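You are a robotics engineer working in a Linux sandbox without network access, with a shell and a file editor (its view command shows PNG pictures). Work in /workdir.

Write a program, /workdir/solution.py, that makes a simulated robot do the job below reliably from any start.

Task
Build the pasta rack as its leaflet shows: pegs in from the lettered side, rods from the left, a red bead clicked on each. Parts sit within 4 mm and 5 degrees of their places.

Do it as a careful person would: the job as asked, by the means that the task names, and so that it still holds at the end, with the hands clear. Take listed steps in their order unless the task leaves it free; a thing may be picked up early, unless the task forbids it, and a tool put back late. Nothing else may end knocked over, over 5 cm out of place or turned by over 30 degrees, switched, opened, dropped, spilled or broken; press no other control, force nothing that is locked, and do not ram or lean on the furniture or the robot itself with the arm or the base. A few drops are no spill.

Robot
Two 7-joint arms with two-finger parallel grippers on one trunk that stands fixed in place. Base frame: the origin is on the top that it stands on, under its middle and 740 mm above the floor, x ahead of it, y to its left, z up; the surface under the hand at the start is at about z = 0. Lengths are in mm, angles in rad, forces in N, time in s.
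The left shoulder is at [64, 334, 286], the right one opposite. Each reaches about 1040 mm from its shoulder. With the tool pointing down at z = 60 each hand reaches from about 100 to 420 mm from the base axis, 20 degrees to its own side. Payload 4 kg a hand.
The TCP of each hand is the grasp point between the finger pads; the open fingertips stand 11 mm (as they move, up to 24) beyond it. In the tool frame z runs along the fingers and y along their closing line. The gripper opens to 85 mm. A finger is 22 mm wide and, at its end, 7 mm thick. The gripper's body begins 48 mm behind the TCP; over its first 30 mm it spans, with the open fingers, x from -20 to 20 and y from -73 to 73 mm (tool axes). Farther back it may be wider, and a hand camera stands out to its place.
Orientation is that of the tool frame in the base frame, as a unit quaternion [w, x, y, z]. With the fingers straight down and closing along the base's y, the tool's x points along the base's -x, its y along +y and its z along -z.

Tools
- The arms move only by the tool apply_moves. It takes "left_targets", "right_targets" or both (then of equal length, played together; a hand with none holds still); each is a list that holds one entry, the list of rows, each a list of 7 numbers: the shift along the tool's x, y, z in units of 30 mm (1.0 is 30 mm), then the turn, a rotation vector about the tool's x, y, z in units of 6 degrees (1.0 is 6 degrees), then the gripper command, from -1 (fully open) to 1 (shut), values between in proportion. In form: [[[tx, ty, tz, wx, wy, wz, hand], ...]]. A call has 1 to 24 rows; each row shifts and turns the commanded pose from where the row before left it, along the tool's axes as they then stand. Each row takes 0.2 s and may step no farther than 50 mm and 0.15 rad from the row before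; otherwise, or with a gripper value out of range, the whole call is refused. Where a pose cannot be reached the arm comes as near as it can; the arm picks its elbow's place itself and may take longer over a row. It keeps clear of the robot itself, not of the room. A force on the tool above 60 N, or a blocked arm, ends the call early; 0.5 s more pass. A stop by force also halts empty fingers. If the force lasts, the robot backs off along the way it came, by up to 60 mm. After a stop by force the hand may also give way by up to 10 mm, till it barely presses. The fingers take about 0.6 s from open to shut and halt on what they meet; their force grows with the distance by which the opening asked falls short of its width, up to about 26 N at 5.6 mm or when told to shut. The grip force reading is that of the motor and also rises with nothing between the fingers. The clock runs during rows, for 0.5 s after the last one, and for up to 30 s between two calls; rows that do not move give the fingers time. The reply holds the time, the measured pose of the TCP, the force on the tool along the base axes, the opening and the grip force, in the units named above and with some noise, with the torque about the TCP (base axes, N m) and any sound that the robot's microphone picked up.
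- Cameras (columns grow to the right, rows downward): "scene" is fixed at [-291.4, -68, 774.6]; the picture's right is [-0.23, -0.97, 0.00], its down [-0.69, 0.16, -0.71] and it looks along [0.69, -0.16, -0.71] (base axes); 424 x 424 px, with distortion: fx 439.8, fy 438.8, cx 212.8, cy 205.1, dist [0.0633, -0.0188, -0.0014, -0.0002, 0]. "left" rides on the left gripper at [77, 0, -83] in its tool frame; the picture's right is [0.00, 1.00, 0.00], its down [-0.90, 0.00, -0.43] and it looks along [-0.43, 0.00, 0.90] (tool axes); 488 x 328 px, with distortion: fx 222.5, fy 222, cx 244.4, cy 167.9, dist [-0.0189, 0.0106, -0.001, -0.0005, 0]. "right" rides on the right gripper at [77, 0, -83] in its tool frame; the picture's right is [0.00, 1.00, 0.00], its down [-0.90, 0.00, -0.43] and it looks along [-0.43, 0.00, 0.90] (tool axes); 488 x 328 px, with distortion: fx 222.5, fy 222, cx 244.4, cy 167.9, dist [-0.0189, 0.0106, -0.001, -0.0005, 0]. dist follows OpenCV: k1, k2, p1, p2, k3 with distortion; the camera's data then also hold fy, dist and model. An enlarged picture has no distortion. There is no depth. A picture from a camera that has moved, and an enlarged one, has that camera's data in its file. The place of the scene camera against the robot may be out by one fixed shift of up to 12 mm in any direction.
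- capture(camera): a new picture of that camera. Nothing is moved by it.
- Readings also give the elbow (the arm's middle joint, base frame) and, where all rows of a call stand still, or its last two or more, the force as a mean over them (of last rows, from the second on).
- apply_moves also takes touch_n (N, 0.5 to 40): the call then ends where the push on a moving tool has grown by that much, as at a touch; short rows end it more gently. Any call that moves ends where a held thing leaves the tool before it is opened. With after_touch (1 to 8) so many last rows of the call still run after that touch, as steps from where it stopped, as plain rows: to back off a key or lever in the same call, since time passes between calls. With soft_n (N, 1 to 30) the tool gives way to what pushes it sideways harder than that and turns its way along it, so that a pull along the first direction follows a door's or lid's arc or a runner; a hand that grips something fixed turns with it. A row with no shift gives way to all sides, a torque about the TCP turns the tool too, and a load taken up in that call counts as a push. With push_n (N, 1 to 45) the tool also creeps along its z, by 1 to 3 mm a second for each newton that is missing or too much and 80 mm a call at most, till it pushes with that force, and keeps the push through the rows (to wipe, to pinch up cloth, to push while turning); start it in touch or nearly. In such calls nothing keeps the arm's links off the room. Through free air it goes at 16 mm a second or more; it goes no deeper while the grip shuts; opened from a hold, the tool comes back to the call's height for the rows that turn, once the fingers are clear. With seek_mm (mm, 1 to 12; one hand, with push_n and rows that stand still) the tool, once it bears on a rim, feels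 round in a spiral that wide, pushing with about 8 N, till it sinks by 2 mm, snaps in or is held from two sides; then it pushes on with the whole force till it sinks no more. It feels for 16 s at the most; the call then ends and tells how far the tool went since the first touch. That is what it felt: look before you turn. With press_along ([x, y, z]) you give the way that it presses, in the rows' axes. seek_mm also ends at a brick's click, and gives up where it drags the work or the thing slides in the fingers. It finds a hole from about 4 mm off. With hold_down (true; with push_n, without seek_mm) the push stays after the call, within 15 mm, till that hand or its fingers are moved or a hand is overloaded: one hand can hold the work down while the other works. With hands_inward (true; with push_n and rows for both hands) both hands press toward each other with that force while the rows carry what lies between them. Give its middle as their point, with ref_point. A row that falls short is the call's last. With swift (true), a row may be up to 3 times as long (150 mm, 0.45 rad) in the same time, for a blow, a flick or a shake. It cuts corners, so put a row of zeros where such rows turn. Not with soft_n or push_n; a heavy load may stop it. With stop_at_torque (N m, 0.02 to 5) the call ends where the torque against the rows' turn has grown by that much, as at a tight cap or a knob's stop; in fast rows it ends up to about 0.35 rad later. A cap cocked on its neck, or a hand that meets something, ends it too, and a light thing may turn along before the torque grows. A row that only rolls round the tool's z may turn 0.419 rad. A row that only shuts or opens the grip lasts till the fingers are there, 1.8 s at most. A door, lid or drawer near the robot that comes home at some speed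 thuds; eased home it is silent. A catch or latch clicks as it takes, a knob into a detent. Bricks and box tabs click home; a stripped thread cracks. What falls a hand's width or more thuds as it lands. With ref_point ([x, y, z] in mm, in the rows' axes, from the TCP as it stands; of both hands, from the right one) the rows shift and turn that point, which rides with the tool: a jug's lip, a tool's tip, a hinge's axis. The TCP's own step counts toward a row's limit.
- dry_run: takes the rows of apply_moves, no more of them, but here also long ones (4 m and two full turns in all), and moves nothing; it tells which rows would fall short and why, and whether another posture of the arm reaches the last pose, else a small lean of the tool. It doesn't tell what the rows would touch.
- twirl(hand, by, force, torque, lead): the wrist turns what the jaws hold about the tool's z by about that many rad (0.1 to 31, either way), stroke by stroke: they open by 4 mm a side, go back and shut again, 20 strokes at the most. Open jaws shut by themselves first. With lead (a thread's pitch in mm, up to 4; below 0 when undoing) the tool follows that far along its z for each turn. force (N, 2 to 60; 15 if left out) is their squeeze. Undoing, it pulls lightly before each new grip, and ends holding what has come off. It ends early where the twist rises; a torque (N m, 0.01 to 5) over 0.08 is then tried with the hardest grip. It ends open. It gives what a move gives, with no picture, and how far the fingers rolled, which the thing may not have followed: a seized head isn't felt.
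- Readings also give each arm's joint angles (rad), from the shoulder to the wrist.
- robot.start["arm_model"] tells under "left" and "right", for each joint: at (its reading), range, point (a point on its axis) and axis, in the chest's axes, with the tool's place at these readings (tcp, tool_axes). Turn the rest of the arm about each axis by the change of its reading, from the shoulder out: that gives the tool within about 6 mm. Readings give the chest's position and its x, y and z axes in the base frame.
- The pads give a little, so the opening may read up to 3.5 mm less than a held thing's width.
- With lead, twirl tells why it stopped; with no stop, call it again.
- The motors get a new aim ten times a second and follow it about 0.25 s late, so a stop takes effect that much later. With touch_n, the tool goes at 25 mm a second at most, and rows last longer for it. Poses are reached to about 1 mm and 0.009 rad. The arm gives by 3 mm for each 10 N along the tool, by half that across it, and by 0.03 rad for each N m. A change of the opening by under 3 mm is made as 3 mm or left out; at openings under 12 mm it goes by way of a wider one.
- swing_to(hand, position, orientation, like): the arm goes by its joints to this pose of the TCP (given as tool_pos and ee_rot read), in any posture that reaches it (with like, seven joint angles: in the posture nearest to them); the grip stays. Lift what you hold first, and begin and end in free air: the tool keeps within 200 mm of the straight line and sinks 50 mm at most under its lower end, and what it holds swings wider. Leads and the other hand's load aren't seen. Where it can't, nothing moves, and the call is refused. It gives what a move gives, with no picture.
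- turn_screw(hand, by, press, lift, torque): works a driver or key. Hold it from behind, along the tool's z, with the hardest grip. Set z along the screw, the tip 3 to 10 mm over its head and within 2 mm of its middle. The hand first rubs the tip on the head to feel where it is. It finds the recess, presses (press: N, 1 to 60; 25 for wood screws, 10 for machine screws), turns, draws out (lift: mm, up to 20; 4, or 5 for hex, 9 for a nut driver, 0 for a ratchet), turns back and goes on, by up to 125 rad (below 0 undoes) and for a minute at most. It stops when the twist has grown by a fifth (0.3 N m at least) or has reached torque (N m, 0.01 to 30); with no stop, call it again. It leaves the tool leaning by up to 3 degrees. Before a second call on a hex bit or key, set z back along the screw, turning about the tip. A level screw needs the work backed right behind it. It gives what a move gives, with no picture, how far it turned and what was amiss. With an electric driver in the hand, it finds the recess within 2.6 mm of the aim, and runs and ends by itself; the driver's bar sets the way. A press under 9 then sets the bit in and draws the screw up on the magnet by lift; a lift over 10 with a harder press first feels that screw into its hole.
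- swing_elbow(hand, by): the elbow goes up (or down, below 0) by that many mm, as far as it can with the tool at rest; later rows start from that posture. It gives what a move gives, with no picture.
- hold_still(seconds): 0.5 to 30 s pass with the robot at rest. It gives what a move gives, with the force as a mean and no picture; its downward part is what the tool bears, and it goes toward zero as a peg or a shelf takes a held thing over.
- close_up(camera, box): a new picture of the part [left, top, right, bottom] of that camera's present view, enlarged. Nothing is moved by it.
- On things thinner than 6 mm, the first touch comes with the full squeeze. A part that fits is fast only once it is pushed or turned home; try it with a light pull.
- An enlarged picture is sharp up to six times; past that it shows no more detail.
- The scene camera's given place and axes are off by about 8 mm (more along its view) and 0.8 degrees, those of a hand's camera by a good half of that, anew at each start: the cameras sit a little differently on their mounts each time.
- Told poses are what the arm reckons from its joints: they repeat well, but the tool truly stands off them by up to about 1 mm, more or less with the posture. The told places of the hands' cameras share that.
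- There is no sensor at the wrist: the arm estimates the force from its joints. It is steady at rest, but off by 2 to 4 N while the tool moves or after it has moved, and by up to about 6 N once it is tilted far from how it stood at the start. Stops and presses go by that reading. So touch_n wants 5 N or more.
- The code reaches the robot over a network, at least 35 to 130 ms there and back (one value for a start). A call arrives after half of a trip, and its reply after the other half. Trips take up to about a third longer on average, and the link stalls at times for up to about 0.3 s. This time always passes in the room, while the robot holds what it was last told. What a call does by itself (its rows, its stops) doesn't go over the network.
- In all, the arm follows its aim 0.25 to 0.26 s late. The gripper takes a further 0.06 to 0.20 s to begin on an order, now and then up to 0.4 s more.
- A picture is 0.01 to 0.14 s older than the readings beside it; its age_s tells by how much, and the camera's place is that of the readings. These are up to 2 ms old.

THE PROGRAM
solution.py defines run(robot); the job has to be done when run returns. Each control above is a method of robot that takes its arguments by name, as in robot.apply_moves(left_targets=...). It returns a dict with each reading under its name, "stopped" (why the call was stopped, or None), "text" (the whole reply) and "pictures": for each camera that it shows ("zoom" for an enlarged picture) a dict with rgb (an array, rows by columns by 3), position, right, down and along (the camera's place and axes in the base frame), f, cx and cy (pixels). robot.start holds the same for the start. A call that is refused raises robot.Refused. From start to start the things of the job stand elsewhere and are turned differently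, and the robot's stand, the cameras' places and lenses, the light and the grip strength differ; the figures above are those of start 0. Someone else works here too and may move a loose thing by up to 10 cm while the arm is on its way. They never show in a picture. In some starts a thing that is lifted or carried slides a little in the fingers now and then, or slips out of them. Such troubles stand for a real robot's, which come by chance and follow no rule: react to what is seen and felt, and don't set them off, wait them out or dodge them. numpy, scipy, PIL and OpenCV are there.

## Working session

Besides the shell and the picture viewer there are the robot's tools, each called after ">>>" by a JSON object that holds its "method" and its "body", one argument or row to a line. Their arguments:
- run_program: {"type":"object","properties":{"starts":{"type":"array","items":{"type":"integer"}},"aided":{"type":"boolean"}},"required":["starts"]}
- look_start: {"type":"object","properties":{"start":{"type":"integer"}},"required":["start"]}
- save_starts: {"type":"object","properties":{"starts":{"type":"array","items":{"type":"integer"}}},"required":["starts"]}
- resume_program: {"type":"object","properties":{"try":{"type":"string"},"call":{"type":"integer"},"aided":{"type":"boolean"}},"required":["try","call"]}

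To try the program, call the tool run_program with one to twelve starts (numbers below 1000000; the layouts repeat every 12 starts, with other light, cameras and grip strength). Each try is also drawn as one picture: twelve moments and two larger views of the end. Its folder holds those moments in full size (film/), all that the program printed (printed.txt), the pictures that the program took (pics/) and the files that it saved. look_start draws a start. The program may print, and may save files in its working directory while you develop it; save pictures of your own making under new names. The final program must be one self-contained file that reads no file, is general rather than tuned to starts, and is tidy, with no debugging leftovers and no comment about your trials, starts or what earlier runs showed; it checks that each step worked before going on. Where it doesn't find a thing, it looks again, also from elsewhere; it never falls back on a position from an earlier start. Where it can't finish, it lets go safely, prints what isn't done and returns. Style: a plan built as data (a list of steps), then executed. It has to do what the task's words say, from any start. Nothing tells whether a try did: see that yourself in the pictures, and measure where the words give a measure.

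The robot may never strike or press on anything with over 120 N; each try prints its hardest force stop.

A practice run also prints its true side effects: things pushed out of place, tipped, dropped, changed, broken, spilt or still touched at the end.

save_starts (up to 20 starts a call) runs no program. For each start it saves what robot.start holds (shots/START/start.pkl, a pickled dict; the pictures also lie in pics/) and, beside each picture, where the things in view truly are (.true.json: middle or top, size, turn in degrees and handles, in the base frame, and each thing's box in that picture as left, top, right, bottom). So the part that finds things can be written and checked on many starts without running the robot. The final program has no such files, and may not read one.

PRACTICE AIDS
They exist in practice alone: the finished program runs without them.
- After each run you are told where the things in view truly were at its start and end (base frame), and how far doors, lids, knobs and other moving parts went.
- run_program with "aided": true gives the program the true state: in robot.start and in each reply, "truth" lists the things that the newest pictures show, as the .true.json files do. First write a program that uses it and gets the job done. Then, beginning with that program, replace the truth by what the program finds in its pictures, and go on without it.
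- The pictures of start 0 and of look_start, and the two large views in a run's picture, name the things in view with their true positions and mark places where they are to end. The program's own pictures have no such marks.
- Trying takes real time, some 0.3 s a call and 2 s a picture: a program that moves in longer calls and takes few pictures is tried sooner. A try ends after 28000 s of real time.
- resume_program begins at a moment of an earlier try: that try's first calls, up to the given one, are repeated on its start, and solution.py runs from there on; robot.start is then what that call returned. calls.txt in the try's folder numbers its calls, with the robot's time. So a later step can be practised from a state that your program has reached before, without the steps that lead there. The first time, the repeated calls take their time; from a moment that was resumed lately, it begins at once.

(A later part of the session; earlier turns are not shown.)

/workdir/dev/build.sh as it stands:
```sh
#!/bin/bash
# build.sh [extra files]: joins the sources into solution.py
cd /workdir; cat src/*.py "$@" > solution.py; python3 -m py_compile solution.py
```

>>> {"method": "run_program", "body": {
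  "starts": [12,13,14,15,16,17,18,19,20,21,22,23]
}}

```text
start 12: the program ran to its end; ended at 1633 s after 1039 calls; force stops 0; side effects: none; picture: runs/037_start12/film.png
truly, at the start (base frame, mm): rack foot middle [344.0, -319.0, 27.0], turned -145.0 degrees; rack post middle [796.0, -339.0, 9.0], turned 130.0 degrees; cross bar middle [607.0, -434.0, 22.0], turned 23.0 degrees; locking peg middle [681.0, -564.0, 8.0], turned -40.0 degrees; rack post middle [765.0, -438.0, 9.0], turned 148.0 degrees; cross bar middle [889.0, -306.0, 22.0], turned -126.0 degrees; locking peg middle [767.0, -606.0, 8.0], turned -24.0 degrees; drying rod middle [123.0, -183.0, 19.0], turned 53.0 degrees; drying rod middle [151.0, -146.0, 19.0], turned 53.0 degrees; drying rod middle [179.0, -110.0, 19.0], turned 53.0 degrees; drying rod middle [207.0, -73.0, 19.0], turned 53.0 degrees; drying rod middle [234.0, -37.0, 19.0], turned 53.0 degrees; end bead middle [445.0, -444.0, 11.0], turned 88.0 degrees; end bead middle [500.0, -481.0, 11.0], turned -86.0 degrees; end bead middle [540.0, -509.0, 11.0], turned -122.0 degrees; end bead middle [390.0, -616.0, 11.0], turned 0.0 degrees
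truly, at the end (base frame, mm): rack foot middle [383.0, -298.0, 27.0], turned 79.0 degrees; rack post middle [405.0, -185.0, 135.0], turned -101.0 degrees; cross bar middle [735.0, -315.0, 22.0], turned 114.0 degrees; locking peg middle [373.0, -413.0, 39.0], turned 80.0 degrees; rack post middle [361.0, -410.0, 135.0], turned -101.0 degrees; cross bar middle [646.0, -676.0, 22.0], turned -155.0 degrees; locking peg middle [767.0, -606.0, 8.0], turned -24.0 degrees; drying rod middle [123.0, -183.0, 19.0], turned 53.0 degrees; drying rod middle [151.0, -146.0, 19.0], turned 53.0 degrees; drying rod middle [179.0, -110.0, 19.0], turned 53.0 degrees; drying rod middle [207.0, -73.0, 19.0], turned 53.0 degrees; drying rod middle [234.0, -37.0, 19.0], turned 53.0 degrees; end bead middle [285.0, 46.0, 11.0], turned 88.0 degrees; end bead middle [537.0, -400.0, 11.0], turned -91.0 degrees; end bead middle [540.0, -509.0, 11.0], turned -122.0 degrees; end bead middle [390.0, -616.0, 11.0], turned 0.0 degrees
foot: the fingers did not get hold of the bead
left peg: something unknown lies in the hand's way
right peg: no peg can be brought to its seat
right peg: no peg can be brought to its seat
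right peg: no peg can be brought to its seat
right peg: no peg can be brought to its seat
right peg: no peg can be brought to its seat
right peg: no peg can be brought to its seat
right peg: no peg can be brought to its seat
right peg: no peg can be brought to its seat
Not done: right peg, left cross bar, right cross bar, rod 1, rod 2, rod 3, rod 4, rod 5, bead 1, bead 2, bead 3, bead 4, bead 5, last look
t=1633 calls 1032 cpu 437

start 13: the program ran to its end; ended at 806 s after 394 calls; force stops 0; side effects: none; picture: runs/037_start13/film.png
truly, at the start (base frame, mm): rack foot middle [321.0, 212.0, 27.0], turned 2.0 degrees; rack post middle [595.0, -193.0, 9.0], turned 117.0 degrees; cross bar middle [394.0, -129.0, 22.0], turned -3.0 degrees; locking peg middle [237.0, -266.0, 8.0], turned -107.0 degrees; rack post middle [465.0, -157.0, 9.0], turned 84.0 degrees; cross bar middle [191.0, -44.0, 22.0], turned 97.0 degrees; locking peg middle [380.0, -276.0, 8.0], turned -114.0 degrees; drying rod middle [199.0, 485.0, 19.0], turned -9.0 degrees; drying rod middle [244.0, 478.0, 19.0], turned -9.0 degrees; drying rod middle [290.0, 471.0, 19.0], turned -9.0 degrees; drying rod middle [335.0, 464.0, 19.0], turned -9.0 degrees; drying rod middle [381.0, 456.0, 19.0], turned -9.0 degrees; end bead middle [154.0, 76.0, 11.0], turned -164.0 degrees; end bead middle [135.0, -102.0, 11.0], turned 157.0 degrees; end bead middle [267.0, -115.0, 11.0], turned -62.0 degrees; end bead middle [141.0, -166.0, 11.0], turned -160.0 degrees
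truly, at the end (base frame, mm): 
left peg: the foot is not where it was
left peg: something unknown lies in the hand's way
left peg: the foot is not where it was
left peg: the foot is not where it was
left peg: the foot is not where it was
left peg: the foot is not where it was
left peg: the foot is not where it was
left peg: the foot is not where it was
Not done: left peg, right peg, left cross bar, right cross bar, rod 1, rod 2, rod 3, rod 4, rod 5, bead 1, bead 2, bead 3, bead 4, bead 5, last look
t=806 calls 392 cpu 275

start 14: the program ran to its end; ended at 1579 s after 929 calls; force stops 0; side effects: none; picture: runs/037_start14/film.png
truly, at the start (base frame, mm): rack foot middle [175.0, 62.0, 27.0], turned 102.0 degrees; rack post middle [523.0, -203.0, 9.0], turned 106.0 degrees; cross bar middle [388.0, -260.0, 22.0], turned -3.0 degrees; locking peg middle [186.0, -421.0, 8.0], turned -123.0 degrees; rack post middle [445.0, -300.0, 9.0], turned 90.0 degrees; cross bar middle [310.0, -248.0, 22.0], turned -170.0 degrees; locking peg middle [284.0, -442.0, 8.0], turned -89.0 degrees; drying rod middle [186.0, 454.0, 19.0], turned -21.0 degrees; drying rod middle [229.0, 437.0, 19.0], turned -21.0 degrees; drying rod middle [272.0, 420.0, 19.0], turned -21.0 degrees; drying rod middle [315.0, 404.0, 19.0], turned -21.0 degrees; drying rod middle [358.0, 387.0, 19.0], turned -21.0 degrees; end bead middle [228.0, -138.0, 11.0], turned -109.0 degrees; end bead middle [132.0, -155.0, 11.0], turned -39.0 degrees; end bead middle [212.0, -266.0, 11.0], turned 127.0 degrees; end bead middle [30.0, -232.0, 11.0], turned -62.0 degrees
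truly, at the end (base frame, mm): rack foot middle [391.0, 30.0, 27.0], turned -91.0 degrees; rack post middle [392.0, 145.0, 135.0], turned 89.0 degrees; cross bar middle [599.0, -226.0, 22.0], turned -2.0 degrees; locking peg middle [380.0, 145.0, 39.0], turned -91.0 degrees; rack post middle [390.0, -85.0, 135.0], turned 89.0 degrees; cross bar middle [511.0, -360.0, 22.0], turned -168.0 degrees; locking peg middle [328.0, -455.0, 8.0], turned -147.0 degrees; drying rod middle [186.0, 454.0, 19.0], turned -21.0 degrees; drying rod middle [229.0, 437.0, 19.0], turned -21.0 degrees; drying rod middle [272.0, 420.0, 19.0], turned -21.0 degrees; drying rod middle [315.0, 404.0, 19.0], turned -21.0 degrees; drying rod middle [358.0, 387.0, 19.0], turned -21.0 degrees; end bead middle [228.0, -138.0, 11.0], turned -109.0 degrees; end bead middle [132.0, -155.0, 11.0], turned -39.0 degrees; end bead middle [152.0, -226.0, 11.0], turned 126.0 degrees; end bead middle [30.0, -232.0, 11.0], turned -62.0 degrees
left peg: no way to the seat of the left peg
right peg: something unknown lies in the hand's way
right peg: no peg can be brought to its seat
right peg: no peg can be brought to its seat
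right peg: something unknown lies in the hand's way
right peg: the right arm was stopped on its way: stopped (right hand): the held thing left the tool; the commanded pose is now the measured one
right peg: no peg can be brought to its seat
right peg: no peg can be brought to its seat
right peg: no peg can be brought to its seat
Not done: right peg, left cross bar, right cross bar, rod 1, rod 2, rod 3, rod 4, rod 5, bead 1, bead 2, bead 3, bead 4, bead 5, last look
t=1579 calls 928 cpu 462

start 15: the program ran to its end; ended at 1605 s after 930 calls; force stops 0; side effects: none; picture: runs/037_start15/film.png
truly, at the start (base frame, mm): rack foot middle [286.0, 206.0, 27.0], turned 19.0 degrees; rack post middle [543.0, -147.0, 9.0], turned 108.0 degrees; cross bar middle [385.0, -182.0, 22.0], turned 4.0 degrees; locking peg middle [308.0, -264.0, 8.0], turned -77.0 degrees; rack post middle [450.0, -240.0, 9.0], turned 88.0 degrees; cross bar middle [323.0, -126.0, 22.0], turned 0.0 degrees; locking peg middle [270.0, -336.0, 8.0], turned -123.0 degrees; drying rod middle [229.0, 479.0, 19.0], turned 2.0 degrees; drying rod middle [275.0, 481.0, 19.0], turned 2.0 degrees; drying rod middle [321.0, 483.0, 19.0], turned 2.0 degrees; drying rod middle [367.0, 485.0, 19.0], turned 2.0 degrees; drying rod middle [413.0, 487.0, 19.0], turned 2.0 degrees; end bead middle [222.0, -37.0, 11.0], turned -134.0 degrees; end bead middle [197.0, -118.0, 11.0], turned -104.0 degrees; end bead middle [276.0, -104.0, 11.0], turned -155.0 degrees; end bead middle [107.0, -162.0, 11.0], turned 143.0 degrees
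truly, at the end (base frame, mm): rack foot middle [330.0, 151.0, 27.0], turned -90.0 degrees; rack post middle [330.0, 266.0, 135.0], turned 90.0 degrees; cross bar middle [330.0, 266.0, 254.0], turned -90.0 degrees; locking peg middle [316.0, 266.0, 39.0], turned -87.0 degrees; rack post middle [331.0, 36.0, 135.0], turned 90.0 degrees; cross bar middle [462.0, 257.0, 42.0], turned 90.0 degrees; locking peg middle [318.0, 36.0, 39.0], turned -90.0 degrees; drying rod middle [229.0, 479.0, 19.0], turned 2.0 degrees; drying rod middle [275.0, 481.0, 19.0], turned 2.0 degrees; drying rod middle [321.0, 483.0, 19.0], turned 2.0 degrees; drying rod middle [367.0, 485.0, 19.0], turned 2.0 degrees; drying rod middle [413.0, 487.0, 19.0], turned 2.0 degrees; end bead middle [222.0, -37.0, 11.0], turned -134.0 degrees; end bead middle [197.0, -118.0, 11.0], turned -104.0 degrees; end bead middle [276.0, -104.0, 11.0], turned -155.0 degrees; end bead middle [107.0, -162.0, 11.0], turned 143.0 degrees
left cross bar: something unknown lies in the hand's way
left cross bar: left cross bar is not in its seat
left cross bar: something unknown lies in the hand's way
right cross bar: no bar is to be found
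right cross bar: no bar is to be found
right cross bar: no bar is to be found
right cross bar: no bar is to be found
right cross bar: no bar is to be found
right cross bar: no bar is to be found
right cross bar: no bar is to be found
right cross bar: no bar is to be found
Not done: right cross bar, rod 1, rod 2, rod 3, rod 4, rod 5, bead 1, bead 2, bead 3, bead 4, bead 5, last look
t=1604 calls 930 cpu 491

start 16: the program ran to its end; ended at 2139 s after 994 calls; force stops 0; side effects: none; picture: runs/037_start16/film.png
truly, at the start (base frame, mm): rack foot middle [282.0, 183.0, 27.0], turned 16.0 degrees; rack post middle [528.0, -208.0, 9.0], turned 101.0 degrees; cross bar middle [390.0, -105.0, 22.0], turned 1.0 degrees; locking peg middle [306.0, -298.0, 8.0], turned -86.0 degrees; rack post middle [443.0, -210.0, 9.0], turned 89.0 degrees; cross bar middle [310.0, -152.0, 22.0], turned -5.0 degrees; locking peg middle [260.0, -360.0, 8.0], turned -83.0 degrees; drying rod middle [169.0, 493.0, 19.0], turned 9.0 degrees; drying rod middle [214.0, 500.0, 19.0], turned 9.0 degrees; drying rod middle [260.0, 507.0, 19.0], turned 9.0 degrees; drying rod middle [305.0, 514.0, 19.0], turned 9.0 degrees; drying rod middle [351.0, 521.0, 19.0], turned 9.0 degrees; end bead middle [172.0, 1.0, 11.0], turned 11.0 degrees; end bead middle [237.0, -43.0, 11.0], turned -21.0 degrees; end bead middle [125.0, -43.0, 11.0], turned -134.0 degrees; end bead middle [171.0, -147.0, 11.0], turned -18.0 degrees
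truly, at the end (base frame, mm): rack foot middle [361.0, 180.0, 27.0], turned -70.0 degrees; rack post middle [400.0, 71.0, 135.0], turned 110.0 degrees; cross bar middle [393.0, 419.0, 25.0], turned -115.0 degrees; locking peg middle [311.0, 284.0, 39.0], turned -69.0 degrees; rack post middle [322.0, 288.0, 135.0], turned 110.0 degrees; cross bar middle [322.0, 288.0, 254.0], turned 110.0 degrees; locking peg middle [387.0, 67.0, 39.0], turned -71.0 degrees; drying rod middle [167.0, 494.0, 19.0], turned 8.0 degrees; drying rod middle [212.0, 501.0, 19.0], turned 8.0 degrees; drying rod middle [257.0, 508.0, 19.0], turned 8.0 degrees; drying rod middle [302.0, 514.0, 19.0], turned 8.0 degrees; drying rod middle [353.0, 551.0, 21.0], turned -26.0 degrees; end bead middle [172.0, 1.0, 11.0], turned 11.0 degrees; end bead middle [237.0, -43.0, 11.0], turned -21.0 degrees; end bead middle [125.0, -43.0, 11.0], turned -134.0 degrees; end bead middle [171.0, -147.0, 11.0], turned -18.0 degrees
left post: something unknown lies in the hand's way
right post: something unknown lies in the hand's way
left cross bar: left cross bar is not in its seat
right cross bar: no bar is to be found
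right cross bar: no bar is to be found
right cross bar: no bar is to be found
right cross bar: no bar is to be found
right cross bar: no bar is to be found
right cross bar: no bar is to be found
right cross bar: no bar is to be found
right cross bar: no bar is to be found
Not done: right cross bar, rod 1, rod 2, rod 3, rod 4, rod 5, bead 1, bead 2, bead 3, bead 4, bead 5, last look
t=2139 calls 994 cpu 850

start 17: the program ran to its end; ended at 2815 s after 1487 calls; force stops 0; side effects: none; picture: runs/037_start17/film.png
truly, at the start (base frame, mm): rack foot middle [284.0, 451.0, 27.0], turned 3.0 degrees; rack post middle [604.0, 25.0, 9.0], turned 52.0 degrees; cross bar middle [331.0, 246.0, 22.0], turned 20.0 degrees; locking peg middle [260.0, -4.0, 8.0], turned -124.0 degrees; rack post middle [398.0, 4.0, 9.0], turned 79.0 degrees; cross bar middle [453.0, -228.0, 22.0], turned 86.0 degrees; drying rod middle [199.0, 764.0, 19.0], turned -22.0 degrees; drying rod middle [242.0, 747.0, 19.0], turned -22.0 degrees; drying rod middle [285.0, 730.0, 19.0], turned -22.0 degrees; drying rod middle [328.0, 713.0, 19.0], turned -22.0 degrees; drying rod middle [371.0, 697.0, 19.0], turned -22.0 degrees; end bead middle [249.0, 234.0, 11.0], turned 134.0 degrees; end bead middle [244.0, 116.0, 11.0], turned -106.0 degrees; end bead middle [198.0, 87.0, 11.0], turned -75.0 degrees; leaflet middle [577.0, 377.0, 133.0], turned -94.0 degrees; rod rest middle [286.0, 731.0, 10.0], turned -112.0 degrees
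truly, at the end (base frame, mm): rack foot middle [378.0, 186.0, 27.0], turned -47.0 degrees; rack post middle [299.0, 269.0, 135.0], turned -47.0 degrees; cross bar middle [299.0, 269.0, 254.0], turned 134.0 degrees; locking peg middle [290.0, 261.0, 39.0], turned -46.0 degrees; rack post middle [457.0, 102.0, 135.0], turned 133.0 degrees; cross bar middle [457.0, 102.0, 254.0], turned 133.0 degrees; locking peg middle [446.0, 92.0, 39.0], turned -48.0 degrees; drying rod middle [286.0, -136.0, 8.0], turned 13.0 degrees; drying rod middle [375.0, -132.0, 8.0], turned 13.0 degrees; drying rod middle [553.0, -50.0, 8.0], turned -17.0 degrees; drying rod middle [512.0, 721.0, 8.0], turned 104.0 degrees; drying rod middle [59.0, 671.0, 8.0], turned 12.0 degrees; end bead middle [464.0, -46.0, 11.0], turned -166.0 degrees; end bead middle [207.0, 192.0, 11.0], turned 4.0 degrees; end bead middle [200.0, 86.0, 11.0], turned -72.0 degrees
foot: something unknown lies in the hand's way
right cross bar: the left arm was stopped on its way: stopped (left hand): the held thing left the tool; the commanded pose is now the measured one
rod 1: rod 1 does not go into the left cross bar
rod 1: the left cross bar is not where it was
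rod 1: rod 1 does not go into the left cross bar
rod 1: no rod can be brought to its seat
rod 1: no rod can be brought to its seat
rod 1: no rod can be brought to its seat
rod 1: no rod can be brought to its seat
rod 1: the right arm was stopped on its way: stopped (right hand): the held thing left the tool; the commanded pose is now the measured one
Not done: rod 1, rod 2, rod 3, rod 4, rod 5, bead 1, bead 2, bead 3, bead 4, bead 5, last look
t=2815 calls 1483 cpu 4292

start 18: the program ran to its end; ended at 2613 s after 1420 calls; force stops 3, the hardest at 84 N; side effects: none; picture: runs/037_start18/film.png
truly, at the start (base frame, mm): rack foot middle [206.0, 55.0, 27.0], turned 108.0 degrees; rack post middle [492.0, -290.0, 9.0], turned 91.0 degrees; cross bar middle [583.0, -330.0, 22.0], turned 164.0 degrees; locking peg middle [359.0, -301.0, 8.0], turned -77.0 degrees; rack post middle [445.0, -300.0, 9.0], turned 90.0 degrees; cross bar middle [375.0, -143.0, 22.0], turned -12.0 degrees; locking peg middle [366.0, -399.0, 8.0], turned -113.0 degrees; drying rod middle [152.0, 410.0, 19.0], turned 5.0 degrees; drying rod middle [197.0, 414.0, 19.0], turned 5.0 degrees; drying rod middle [243.0, 418.0, 19.0], turned 5.0 degrees; drying rod middle [289.0, 422.0, 19.0], turned 5.0 degrees; drying rod middle [335.0, 426.0, 19.0], turned 5.0 degrees; end bead middle [255.0, -172.0, 11.0], turned -137.0 degrees; end bead middle [187.0, -147.0, 11.0], turned -73.0 degrees; end bead middle [124.0, -201.0, 11.0], turned 60.0 degrees; end bead middle [228.0, -318.0, 11.0], turned -8.0 degrees
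truly, at the end (base frame, mm): rack foot middle [421.0, -128.0, 27.0], turned -116.0 degrees; rack post middle [370.0, -230.0, 135.0], turned -117.0 degrees; cross bar middle [370.0, -230.0, 254.0], turned 63.0 degrees; locking peg middle [460.0, -19.0, 39.0], turned -117.0 degrees; rack post middle [472.0, -26.0, 135.0], turned 64.0 degrees; cross bar middle [471.0, -28.0, 254.0], turned -116.0 degrees; locking peg middle [348.0, -220.0, 38.0], turned -116.0 degrees; drying rod middle [152.0, 410.0, 19.0], turned 5.0 degrees; drying rod middle [444.0, -90.0, 256.0], turned 134.0 degrees; drying rod middle [243.0, 418.0, 19.0], turned 5.0 degrees; drying rod middle [410.0, -59.0, 257.0], turned 134.0 degrees; drying rod middle [368.0, -46.0, 256.0], turned 134.0 degrees; end bead middle [255.0, -172.0, 11.0], turned -137.0 degrees; end bead middle [187.0, -147.0, 11.0], turned -73.0 degrees; end bead middle [124.0, -201.0, 11.0], turned 60.0 degrees; end bead middle [228.0, -318.0, 11.0], turned -8.0 degrees
foot: the bar can't be made out in the fingers
right peg: something unknown lies in the hand's way
right peg: something unknown lies in the hand's way
rod 3: the right cross bar is not where it was
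rod 3: the right cross bar is not where it was
rod 3: right post is not in its seat
right post: the foot is not where it was
right post: the foot is not where it was
right post: the foot is not where it was
right post: the foot is not where it was
right post: left cross bar is not in its seat
right post: the foot is not where it was
right post: the foot is not where it was
right post: the foot is not where it was
Not done: right post, left cross bar, rod 3, rod 4, rod 5, bead 1, bead 2, bead 3, bead 4, bead 5, last look
t=2613 calls 1419 cpu 683

start 19: the program ran to its end; ended at 1348 s after 800 calls; force stops 3, the hardest at 94 N; side effects: none; picture: runs/037_start19/film.png
truly, at the start (base frame, mm): rack foot middle [258.0, 317.0, 27.0], turned -92.0 degrees; rack post middle [555.0, 18.0, 9.0], turned 79.0 degrees; cross bar middle [251.0, 22.0, 22.0], turned 3.0 degrees; locking peg middle [257.0, -132.0, 8.0], turned -110.0 degrees; rack post middle [359.0, -11.0, 9.0], turned 103.0 degrees; cross bar middle [223.0, -289.0, 22.0], turned 60.0 degrees; locking peg middle [190.0, -196.0, 8.0], turned -92.0 degrees; drying rod middle [172.0, 680.0, 19.0], turned -1.0 degrees; drying rod middle [217.0, 679.0, 19.0], turned -1.0 degrees; drying rod middle [263.0, 678.0, 19.0], turned -1.0 degrees; drying rod middle [309.0, 677.0, 19.0], turned -1.0 degrees; drying rod middle [355.0, 676.0, 19.0], turned -1.0 degrees; end bead middle [173.0, 103.0, 11.0], turned 11.0 degrees; end bead middle [51.0, 85.0, 11.0], turned -31.0 degrees; end bead middle [146.0, 48.0, 11.0], turned -134.0 degrees; end bead middle [93.0, -141.0, 11.0], turned -152.0 degrees
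truly, at the end (base frame, mm): rack foot middle [306.0, 227.0, 27.0], turned -96.0 degrees; rack post middle [318.0, 341.0, 135.0], turned 84.0 degrees; cross bar middle [318.0, 341.0, 254.0], turned 84.0 degrees; locking peg middle [299.0, 344.0, 39.0], turned -99.0 degrees; rack post middle [295.0, 112.0, 135.0], turned 84.0 degrees; cross bar middle [294.0, 112.0, 254.0], turned 84.0 degrees; locking peg middle [278.0, 115.0, 39.0], turned -96.0 degrees; drying rod middle [263.0, 244.0, 262.0], turned -6.0 degrees; drying rod middle [308.0, 251.0, 262.0], turned -6.0 degrees; drying rod middle [262.0, 678.0, 19.0], turned -1.0 degrees; drying rod middle [351.0, 241.0, 262.0], turned -6.0 degrees; drying rod middle [219.0, 248.0, 262.0], turned -6.0 degrees; end bead middle [121.0, 186.0, 11.0], turned -178.0 degrees; end bead middle [173.0, 103.0, 11.0], turned 11.0 degrees; end bead middle [51.0, 85.0, 11.0], turned -31.0 degrees; end bead middle [146.0, 48.0, 11.0], turned -134.0 degrees
rod 4: the right cross bar is not where it was
rod 4: the fingers did not get hold of the rod
rod 4: the right cross bar is not where it was
rod 4: the foot is not where it was
rod 4: the foot is not where it was
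rod 4: the foot is not where it was
rod 4: the foot is not where it was
rod 4: rod 4 is not in its seat
Not done: rod 4, rod 5, bead 1, bead 2, bead 3, bead 4, bead 5, last look
t=1348 calls 793 cpu 344

start 20: the program ran to its end; ended at 1124 s after 645 calls; force stops 0; side effects: none; picture: runs/037_start20/film.png
truly, at the start (base frame, mm): rack foot middle [244.0, 258.0, 27.0], turned -95.0 degrees; rack post middle [548.0, -122.0, 9.0], turned 64.0 degrees; cross bar middle [422.0, 229.0, 22.0], turned 159.0 degrees; locking peg middle [348.0, -133.0, 8.0], turned -77.0 degrees; rack post middle [426.0, -58.0, 9.0], turned 90.0 degrees; cross bar middle [167.0, -139.0, 22.0], turned 27.0 degrees; locking peg middle [404.0, -233.0, 8.0], turned -61.0 degrees; drying rod middle [178.0, 594.0, 19.0], turned 16.0 degrees; drying rod middle [222.0, 607.0, 19.0], turned 16.0 degrees; drying rod middle [266.0, 619.0, 19.0], turned 16.0 degrees; drying rod middle [310.0, 632.0, 19.0], turned 16.0 degrees; drying rod middle [355.0, 645.0, 19.0], turned 16.0 degrees; end bead middle [257.0, 62.0, 11.0], turned -104.0 degrees; end bead middle [64.0, 108.0, 11.0], turned 113.0 degrees; end bead middle [173.0, 34.0, 11.0], turned -102.0 degrees; end bead middle [260.0, -91.0, 11.0], turned -71.0 degrees
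truly, at the end (base frame, mm): rack foot middle [265.0, 275.0, 27.0], turned -88.0 degrees; rack post middle [262.0, 390.0, 135.0], turned 92.0 degrees; cross bar middle [261.0, 390.0, 254.0], turned 92.0 degrees; locking peg middle [249.0, 390.0, 39.0], turned -89.0 degrees; rack post middle [270.0, 160.0, 135.0], turned 92.0 degrees; cross bar middle [269.0, 160.0, 254.0], turned 92.0 degrees; locking peg middle [257.0, 160.0, 39.0], turned -88.0 degrees; drying rod middle [177.0, 594.0, 19.0], turned 16.0 degrees; drying rod middle [221.0, 305.0, 262.0], turned 2.0 degrees; drying rod middle [266.0, 619.0, 19.0], turned 16.0 degrees; drying rod middle [176.0, 310.0, 262.0], turned 2.0 degrees; drying rod middle [263.0, 344.0, 260.0], turned 15.0 degrees; end bead middle [257.0, 62.0, 11.0], turned -104.0 degrees; end bead middle [64.0, 108.0, 11.0], turned 113.0 degrees; end bead middle [173.0, 34.0, 11.0], turned -102.0 degrees; end bead middle [260.0, -91.0, 11.0], turned -71.0 degrees
foot: the fingers did not get hold of the foot
rod 3: the right cross bar is not where it was
rod 3: right post is not in its seat
not None}.values())
    ~~~~~~~~~~~~^^^^^^^^^^^^^^^^^^^^^^^^^^^^^^^^^^^^^^^^^^^^^^^^^^^^^^^^^^^^^^^^^^^^^^^^^^^
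  File "solution.py", line 2482, in inspect
    if not any(self.fitter.see_part(step, view) for view in self.surveyor.views_of(self.rack[step.name])):
           ~~~^^^^^^^^^^^^^^^^^^^^^^^^^^^^^^^^^^^^^^^^^^^^^^^^^^^^^^^^^^^^^^^^^^^^^^^^^^^^^^^^^^^^^^^^^^^
  File "solution.py", line 2482, in <genexpr>
    if not any(self.fitter.see_part(step, view) for view in self.surveyor.views_of(self.rack[step.name])):
               ~~~~~~~~~~~~~~~~~~~~^^^^^^^^^^^^
  File "solution.py", line 2358, in see_part
    part, seat, pivot = self.rack[step.name], self.seat(step), np.zeros(3)
                                              ~~~~~~~~~^^^^^^
  File "solution.py", line 2095, in seat
    mates = [self.rack[name].T for name in step.mates]
             ~~~~~~~~~^^^^^^
KeyError: 'right post'

t=1124 calls 645 cpu 295

start 21: the program ran to its end; ended at 1740 s after 1128 calls; force stops 0; side effects: none; picture: runs/037_start21/film.png
truly, at the start (base frame, mm): rack foot middle [265.0, 173.0, 27.0], turned 14.0 degrees; rack post middle [573.0, -194.0, 9.0], turned 117.0 degrees; cross bar middle [334.0, -158.0, 22.0], turned -8.0 degrees; locking peg middle [314.0, -295.0, 8.0], turned -98.0 degrees; rack post middle [428.0, -71.0, 9.0], turned 79.0 degrees; cross bar middle [111.0, -107.0, 22.0], turned -5.0 degrees; locking peg middle [314.0, -367.0, 8.0], turned -60.0 degrees; drying rod middle [166.0, 546.0, 19.0], turned -18.0 degrees; drying rod middle [209.0, 532.0, 19.0], turned -18.0 degrees; drying rod middle [253.0, 518.0, 19.0], turned -18.0 degrees; drying rod middle [297.0, 504.0, 19.0], turned -18.0 degrees; drying rod middle [341.0, 490.0, 19.0], turned -18.0 degrees; end bead middle [218.0, 16.0, 11.0], turned 28.0 degrees; end bead middle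 [164.0, -100.0, 11.0], turned -64.0 degrees; end bead middle [301.0, -5.0, 11.0], turned 62.0 degrees; end bead middle [257.0, -152.0, 11.0], turned 57.0 degrees
truly, at the end (base frame, mm): rack foot middle [337.0, 173.0, 27.0], turned -82.0 degrees; rack post middle [321.0, 287.0, 135.0], turned 98.0 degrees; cross bar middle [352.0, 60.0, 254.0], turned -83.0 degrees; locking peg middle [309.0, 285.0, 39.0], turned -81.0 degrees; rack post middle [352.0, 60.0, 135.0], turned 98.0 degrees; cross bar middle [321.0, 287.0, 254.0], turned 99.0 degrees; locking peg middle [340.0, 57.0, 39.0], turned -82.0 degrees; drying rod middle [250.0, 162.0, 262.0], turned -172.0 degrees; drying rod middle [292.0, 174.0, 262.0], turned -172.0 degrees; drying rod middle [422.0, 200.0, 262.0], turned 8.0 degrees; drying rod middle [379.0, 184.0, 262.0], turned 8.0 degrees; drying rod middle [335.0, 181.0, 262.0], turned -172.0 degrees; end bead middle [555.0, -270.0, 11.0], turned 88.0 degrees; end bead middle [144.0, -201.0, 11.0], turned -63.0 degrees; end bead middle [301.0, -5.0, 11.0], turned 62.0 degrees; end bead middle [286.0, -134.0, 11.0], turned 57.0 degrees
bead 1: the bead can't be made out in the fingers
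bead 1: the bead can't be made out in the fingers
bead 1: the bead can't be made out in the fingers
bead 1: the fingers did not get hold of the bead
bead 1: the bead can't be made out in the fingers
bead 1: the bead can't be made out in the fingers
bead 1: the bead can't be made out in the fingers
bead 1: the bead can't be made out in the fingers
Not done: bead 1, bead 2, bead 3, bead 4, bead 5, last look
t=1740 calls 1127 cpu 310

start 22: the program ran to its end; ended at 1636 s after 1097 calls; force stops 0; side effects: none; picture: runs/037_start22/film.png
truly, at the start (base frame, mm): rack foot middle [283.0, 58.0, 27.0], turned -94.0 degrees; rack post middle [521.0, -237.0, 9.0], turned 92.0 degrees; cross bar middle [393.0, -183.0, 22.0], turned 2.0 degrees; locking peg middle [249.0, -380.0, 8.0], turned -95.0 degrees; rack post middle [460.0, -289.0, 9.0], turned 92.0 degrees; cross bar middle [334.0, -255.0, 22.0], turned -6.0 degrees; locking peg middle [324.0, -465.0, 8.0], turned -72.0 degrees; drying rod middle [257.0, 393.0, 19.0], turned 0.0 degrees; drying rod middle [303.0, 392.0, 19.0], turned 0.0 degrees; drying rod middle [349.0, 392.0, 19.0], turned 0.0 degrees; drying rod middle [395.0, 392.0, 19.0], turned 0.0 degrees; drying rod middle [441.0, 392.0, 19.0], turned 0.0 degrees; end bead middle [257.0, -128.0, 11.0], turned -57.0 degrees; end bead middle [88.0, -181.0, 11.0], turned -26.0 degrees; end bead middle [146.0, -208.0, 11.0], turned -114.0 degrees; end bead middle [133.0, -302.0, 11.0], turned 43.0 degrees
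truly, at the end (base frame, mm): rack foot middle [301.0, 57.0, 27.0], turned -91.0 degrees; rack post middle [299.0, -57.0, 135.0], turned -91.0 degrees; cross bar middle [299.0, -55.0, 254.0], turned -90.0 degrees; rack post middle [303.0, 172.0, 135.0], turned 89.0 degrees; cross bar middle [303.0, 171.0, 254.0], turned -92.0 degrees; locking peg middle [290.0, 172.0, 39.0], turned -90.0 degrees; drying rod middle [389.0, 56.0, 262.0], turned -1.0 degrees; drying rod middle [344.0, 63.0, 262.0], turned 179.0 degrees; drying rod middle [300.0, 61.0, 262.0], turned 179.0 degrees; drying rod middle [213.0, 61.0, 262.0], turned 179.0 degrees; drying rod middle [256.0, 61.0, 262.0], turned 179.0 degrees; end bead middle [210.0, -81.0, 262.0], turned -1.0 degrees; end bead middle [254.0, -82.0, 262.0], turned -1.0 degrees; end bead middle [342.0, -80.0, 262.0], turned 179.0 degrees; end bead middle [386.0, -87.0, 262.0], turned -1.0 degrees; end bead middle [298.0, -82.0, 262.0], turned -1.0 degrees
left post: something unknown lies in the hand's way
bead 3: something unknown lies in the hand's way
bead 5: bead 5 does not click home
The rack is built.
t=1636 calls 1096 cpu 340

start 23: the program ran to its end; ended at 1205 s after 687 calls; force stops 0; side effects: none; picture: runs/037_start23/film.png
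truly, at the start (base frame, mm): rack foot middle [299.0, 212.0, 27.0], turned -29.0 degrees; rack post middle [291.0, -256.0, 9.0], turned 29.0 degrees; cross bar middle [184.0, -64.0, 22.0], turned -47.0 degrees; locking peg middle [35.0, -154.0, 8.0], turned -135.0 degrees; rack post middle [168.0, -165.0, 9.0], turned 48.0 degrees; cross bar middle [98.0, -20.0, 22.0], turned -39.0 degrees; locking peg middle [18.0, -205.0, 8.0], turned -156.0 degrees; drying rod middle [477.0, 547.0, 19.0], turned -60.0 degrees; drying rod middle [500.0, 507.0, 19.0], turned -60.0 degrees; drying rod middle [523.0, 467.0, 19.0], turned -60.0 degrees; drying rod middle [546.0, 427.0, 19.0], turned -60.0 degrees; drying rod middle [568.0, 387.0, 19.0], turned -60.0 degrees; end bead middle [133.0, 135.0, 11.0], turned -154.0 degrees; end bead middle [43.0, 118.0, 11.0], turned 158.0 degrees; end bead middle [30.0, 173.0, 11.0], turned -134.0 degrees; end bead middle [96.0, 72.0, 11.0], turned 175.0 degrees
truly, at the end (base frame, mm): rack foot middle [331.0, 211.0, 27.0], turned -80.0 degrees; rack post middle [352.0, 98.0, 135.0], turned 100.0 degrees; cross bar middle [285.0, -271.0, 22.0], turned -14.0 degrees; locking peg middle [35.0, -154.0, 8.0], turned -135.0 degrees; rack post middle [310.0, 324.0, 135.0], turned -80.0 degrees; cross bar middle [98.0, -20.0, 22.0], turned -39.0 degrees; locking peg middle [18.0, -205.0, 8.0], turned -156.0 degrees; drying rod middle [477.0, 547.0, 19.0], turned -60.0 degrees; drying rod middle [500.0, 507.0, 19.0], turned -60.0 degrees; drying rod middle [523.0, 467.0, 19.0], turned -60.0 degrees; drying rod middle [546.0, 427.0, 19.0], turned -60.0 degrees; drying rod middle [568.0, 387.0, 19.0], turned -60.0 degrees; end bead middle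 [150.0, -180.0, 11.0], turned 173.0 degrees; end bead middle [-106.0, 53.0, 11.0], turned 89.0 degrees
left peg: a part slipped out of the fingers
left peg: no peg can be brought to its seat
left peg: no peg can be brought to its seat
left peg: no peg can be brought to its seat
left peg: no peg can be brought to its seat
left peg: no peg can be brought to its seat
left peg: no peg can be brought to its seat
left peg: no peg can be brought to its seat
Not done: left peg, right peg, left cross bar, right cross bar, rod 1, rod 2, rod 3, rod 4, rod 5, bead 1, bead 2, bead 3, bead 4, bead 5, last look
t=1205 calls 686 cpu 498
```

```bash
cd /workdir; wc -l src/*.py; ls runs | tail -30; cat dev/b.sh; cat dev/lg.sh
```

```text
    95 src/a_geometry.py
   126 src/b_shapes.py
    89 src/b_shapes2.py
   243 src/c_fit.py
   301 src/d_arms.py
   293 src/e_rig.py
   370 src/f_plan.py
   192 src/g_chart.py
   163 src/h_work.py
   198 src/i_survey.py
   305 src/j_fit.py
   193 src/k_build.py
  2568 total
032_start3
032_start5
033_start0
033_start5
034_start1
034_start10
034_start11
034_start2
034_start3
034_start4
034_start6
034_start7
034_start8
034_start9
035_start10
035_start3
035_start7
036_start7
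037_start12
037_start13
037_start14
037_start15
037_start16
037_start17
037_start18
037_start19
037_start20
037_start21
037_start22
037_start23
#!/bin/bash
# b.sh [run-folder call]: the development build, resumed from a checkpoint if one is given
cd /workdir; dev/build.sh dev/proto.py dev/notes.py dev/y2.py
if [ -n "$1" ]; then echo "RESUME=('/workdir/runs/$1',$2)" >> solution.py; fi
#!/bin/bash
# lg.sh run [from-call] [to-call]
awk -v a=${2:-0} -v b=${3:-99999} '{ if (match($0,/^#[0-9]+/)) n=substr($0,2,RLENGTH-1)+0; if (n>=a && n<=b) print }' /workdir/runs/$1/log.txt | grep -v " site \|^  [+-]\|^    \|calibrated\|orient\|=====" | sed 's/array//g; s/np.float64//g; s/stopped in row \([0-9]*\) ([a-z ]*): the force on the tool changed by as much as was asked[^|]*/TOUCH\1 /; s/  */ /g; s/| None | \[\]//' | cut -c1-${W:-170}
```

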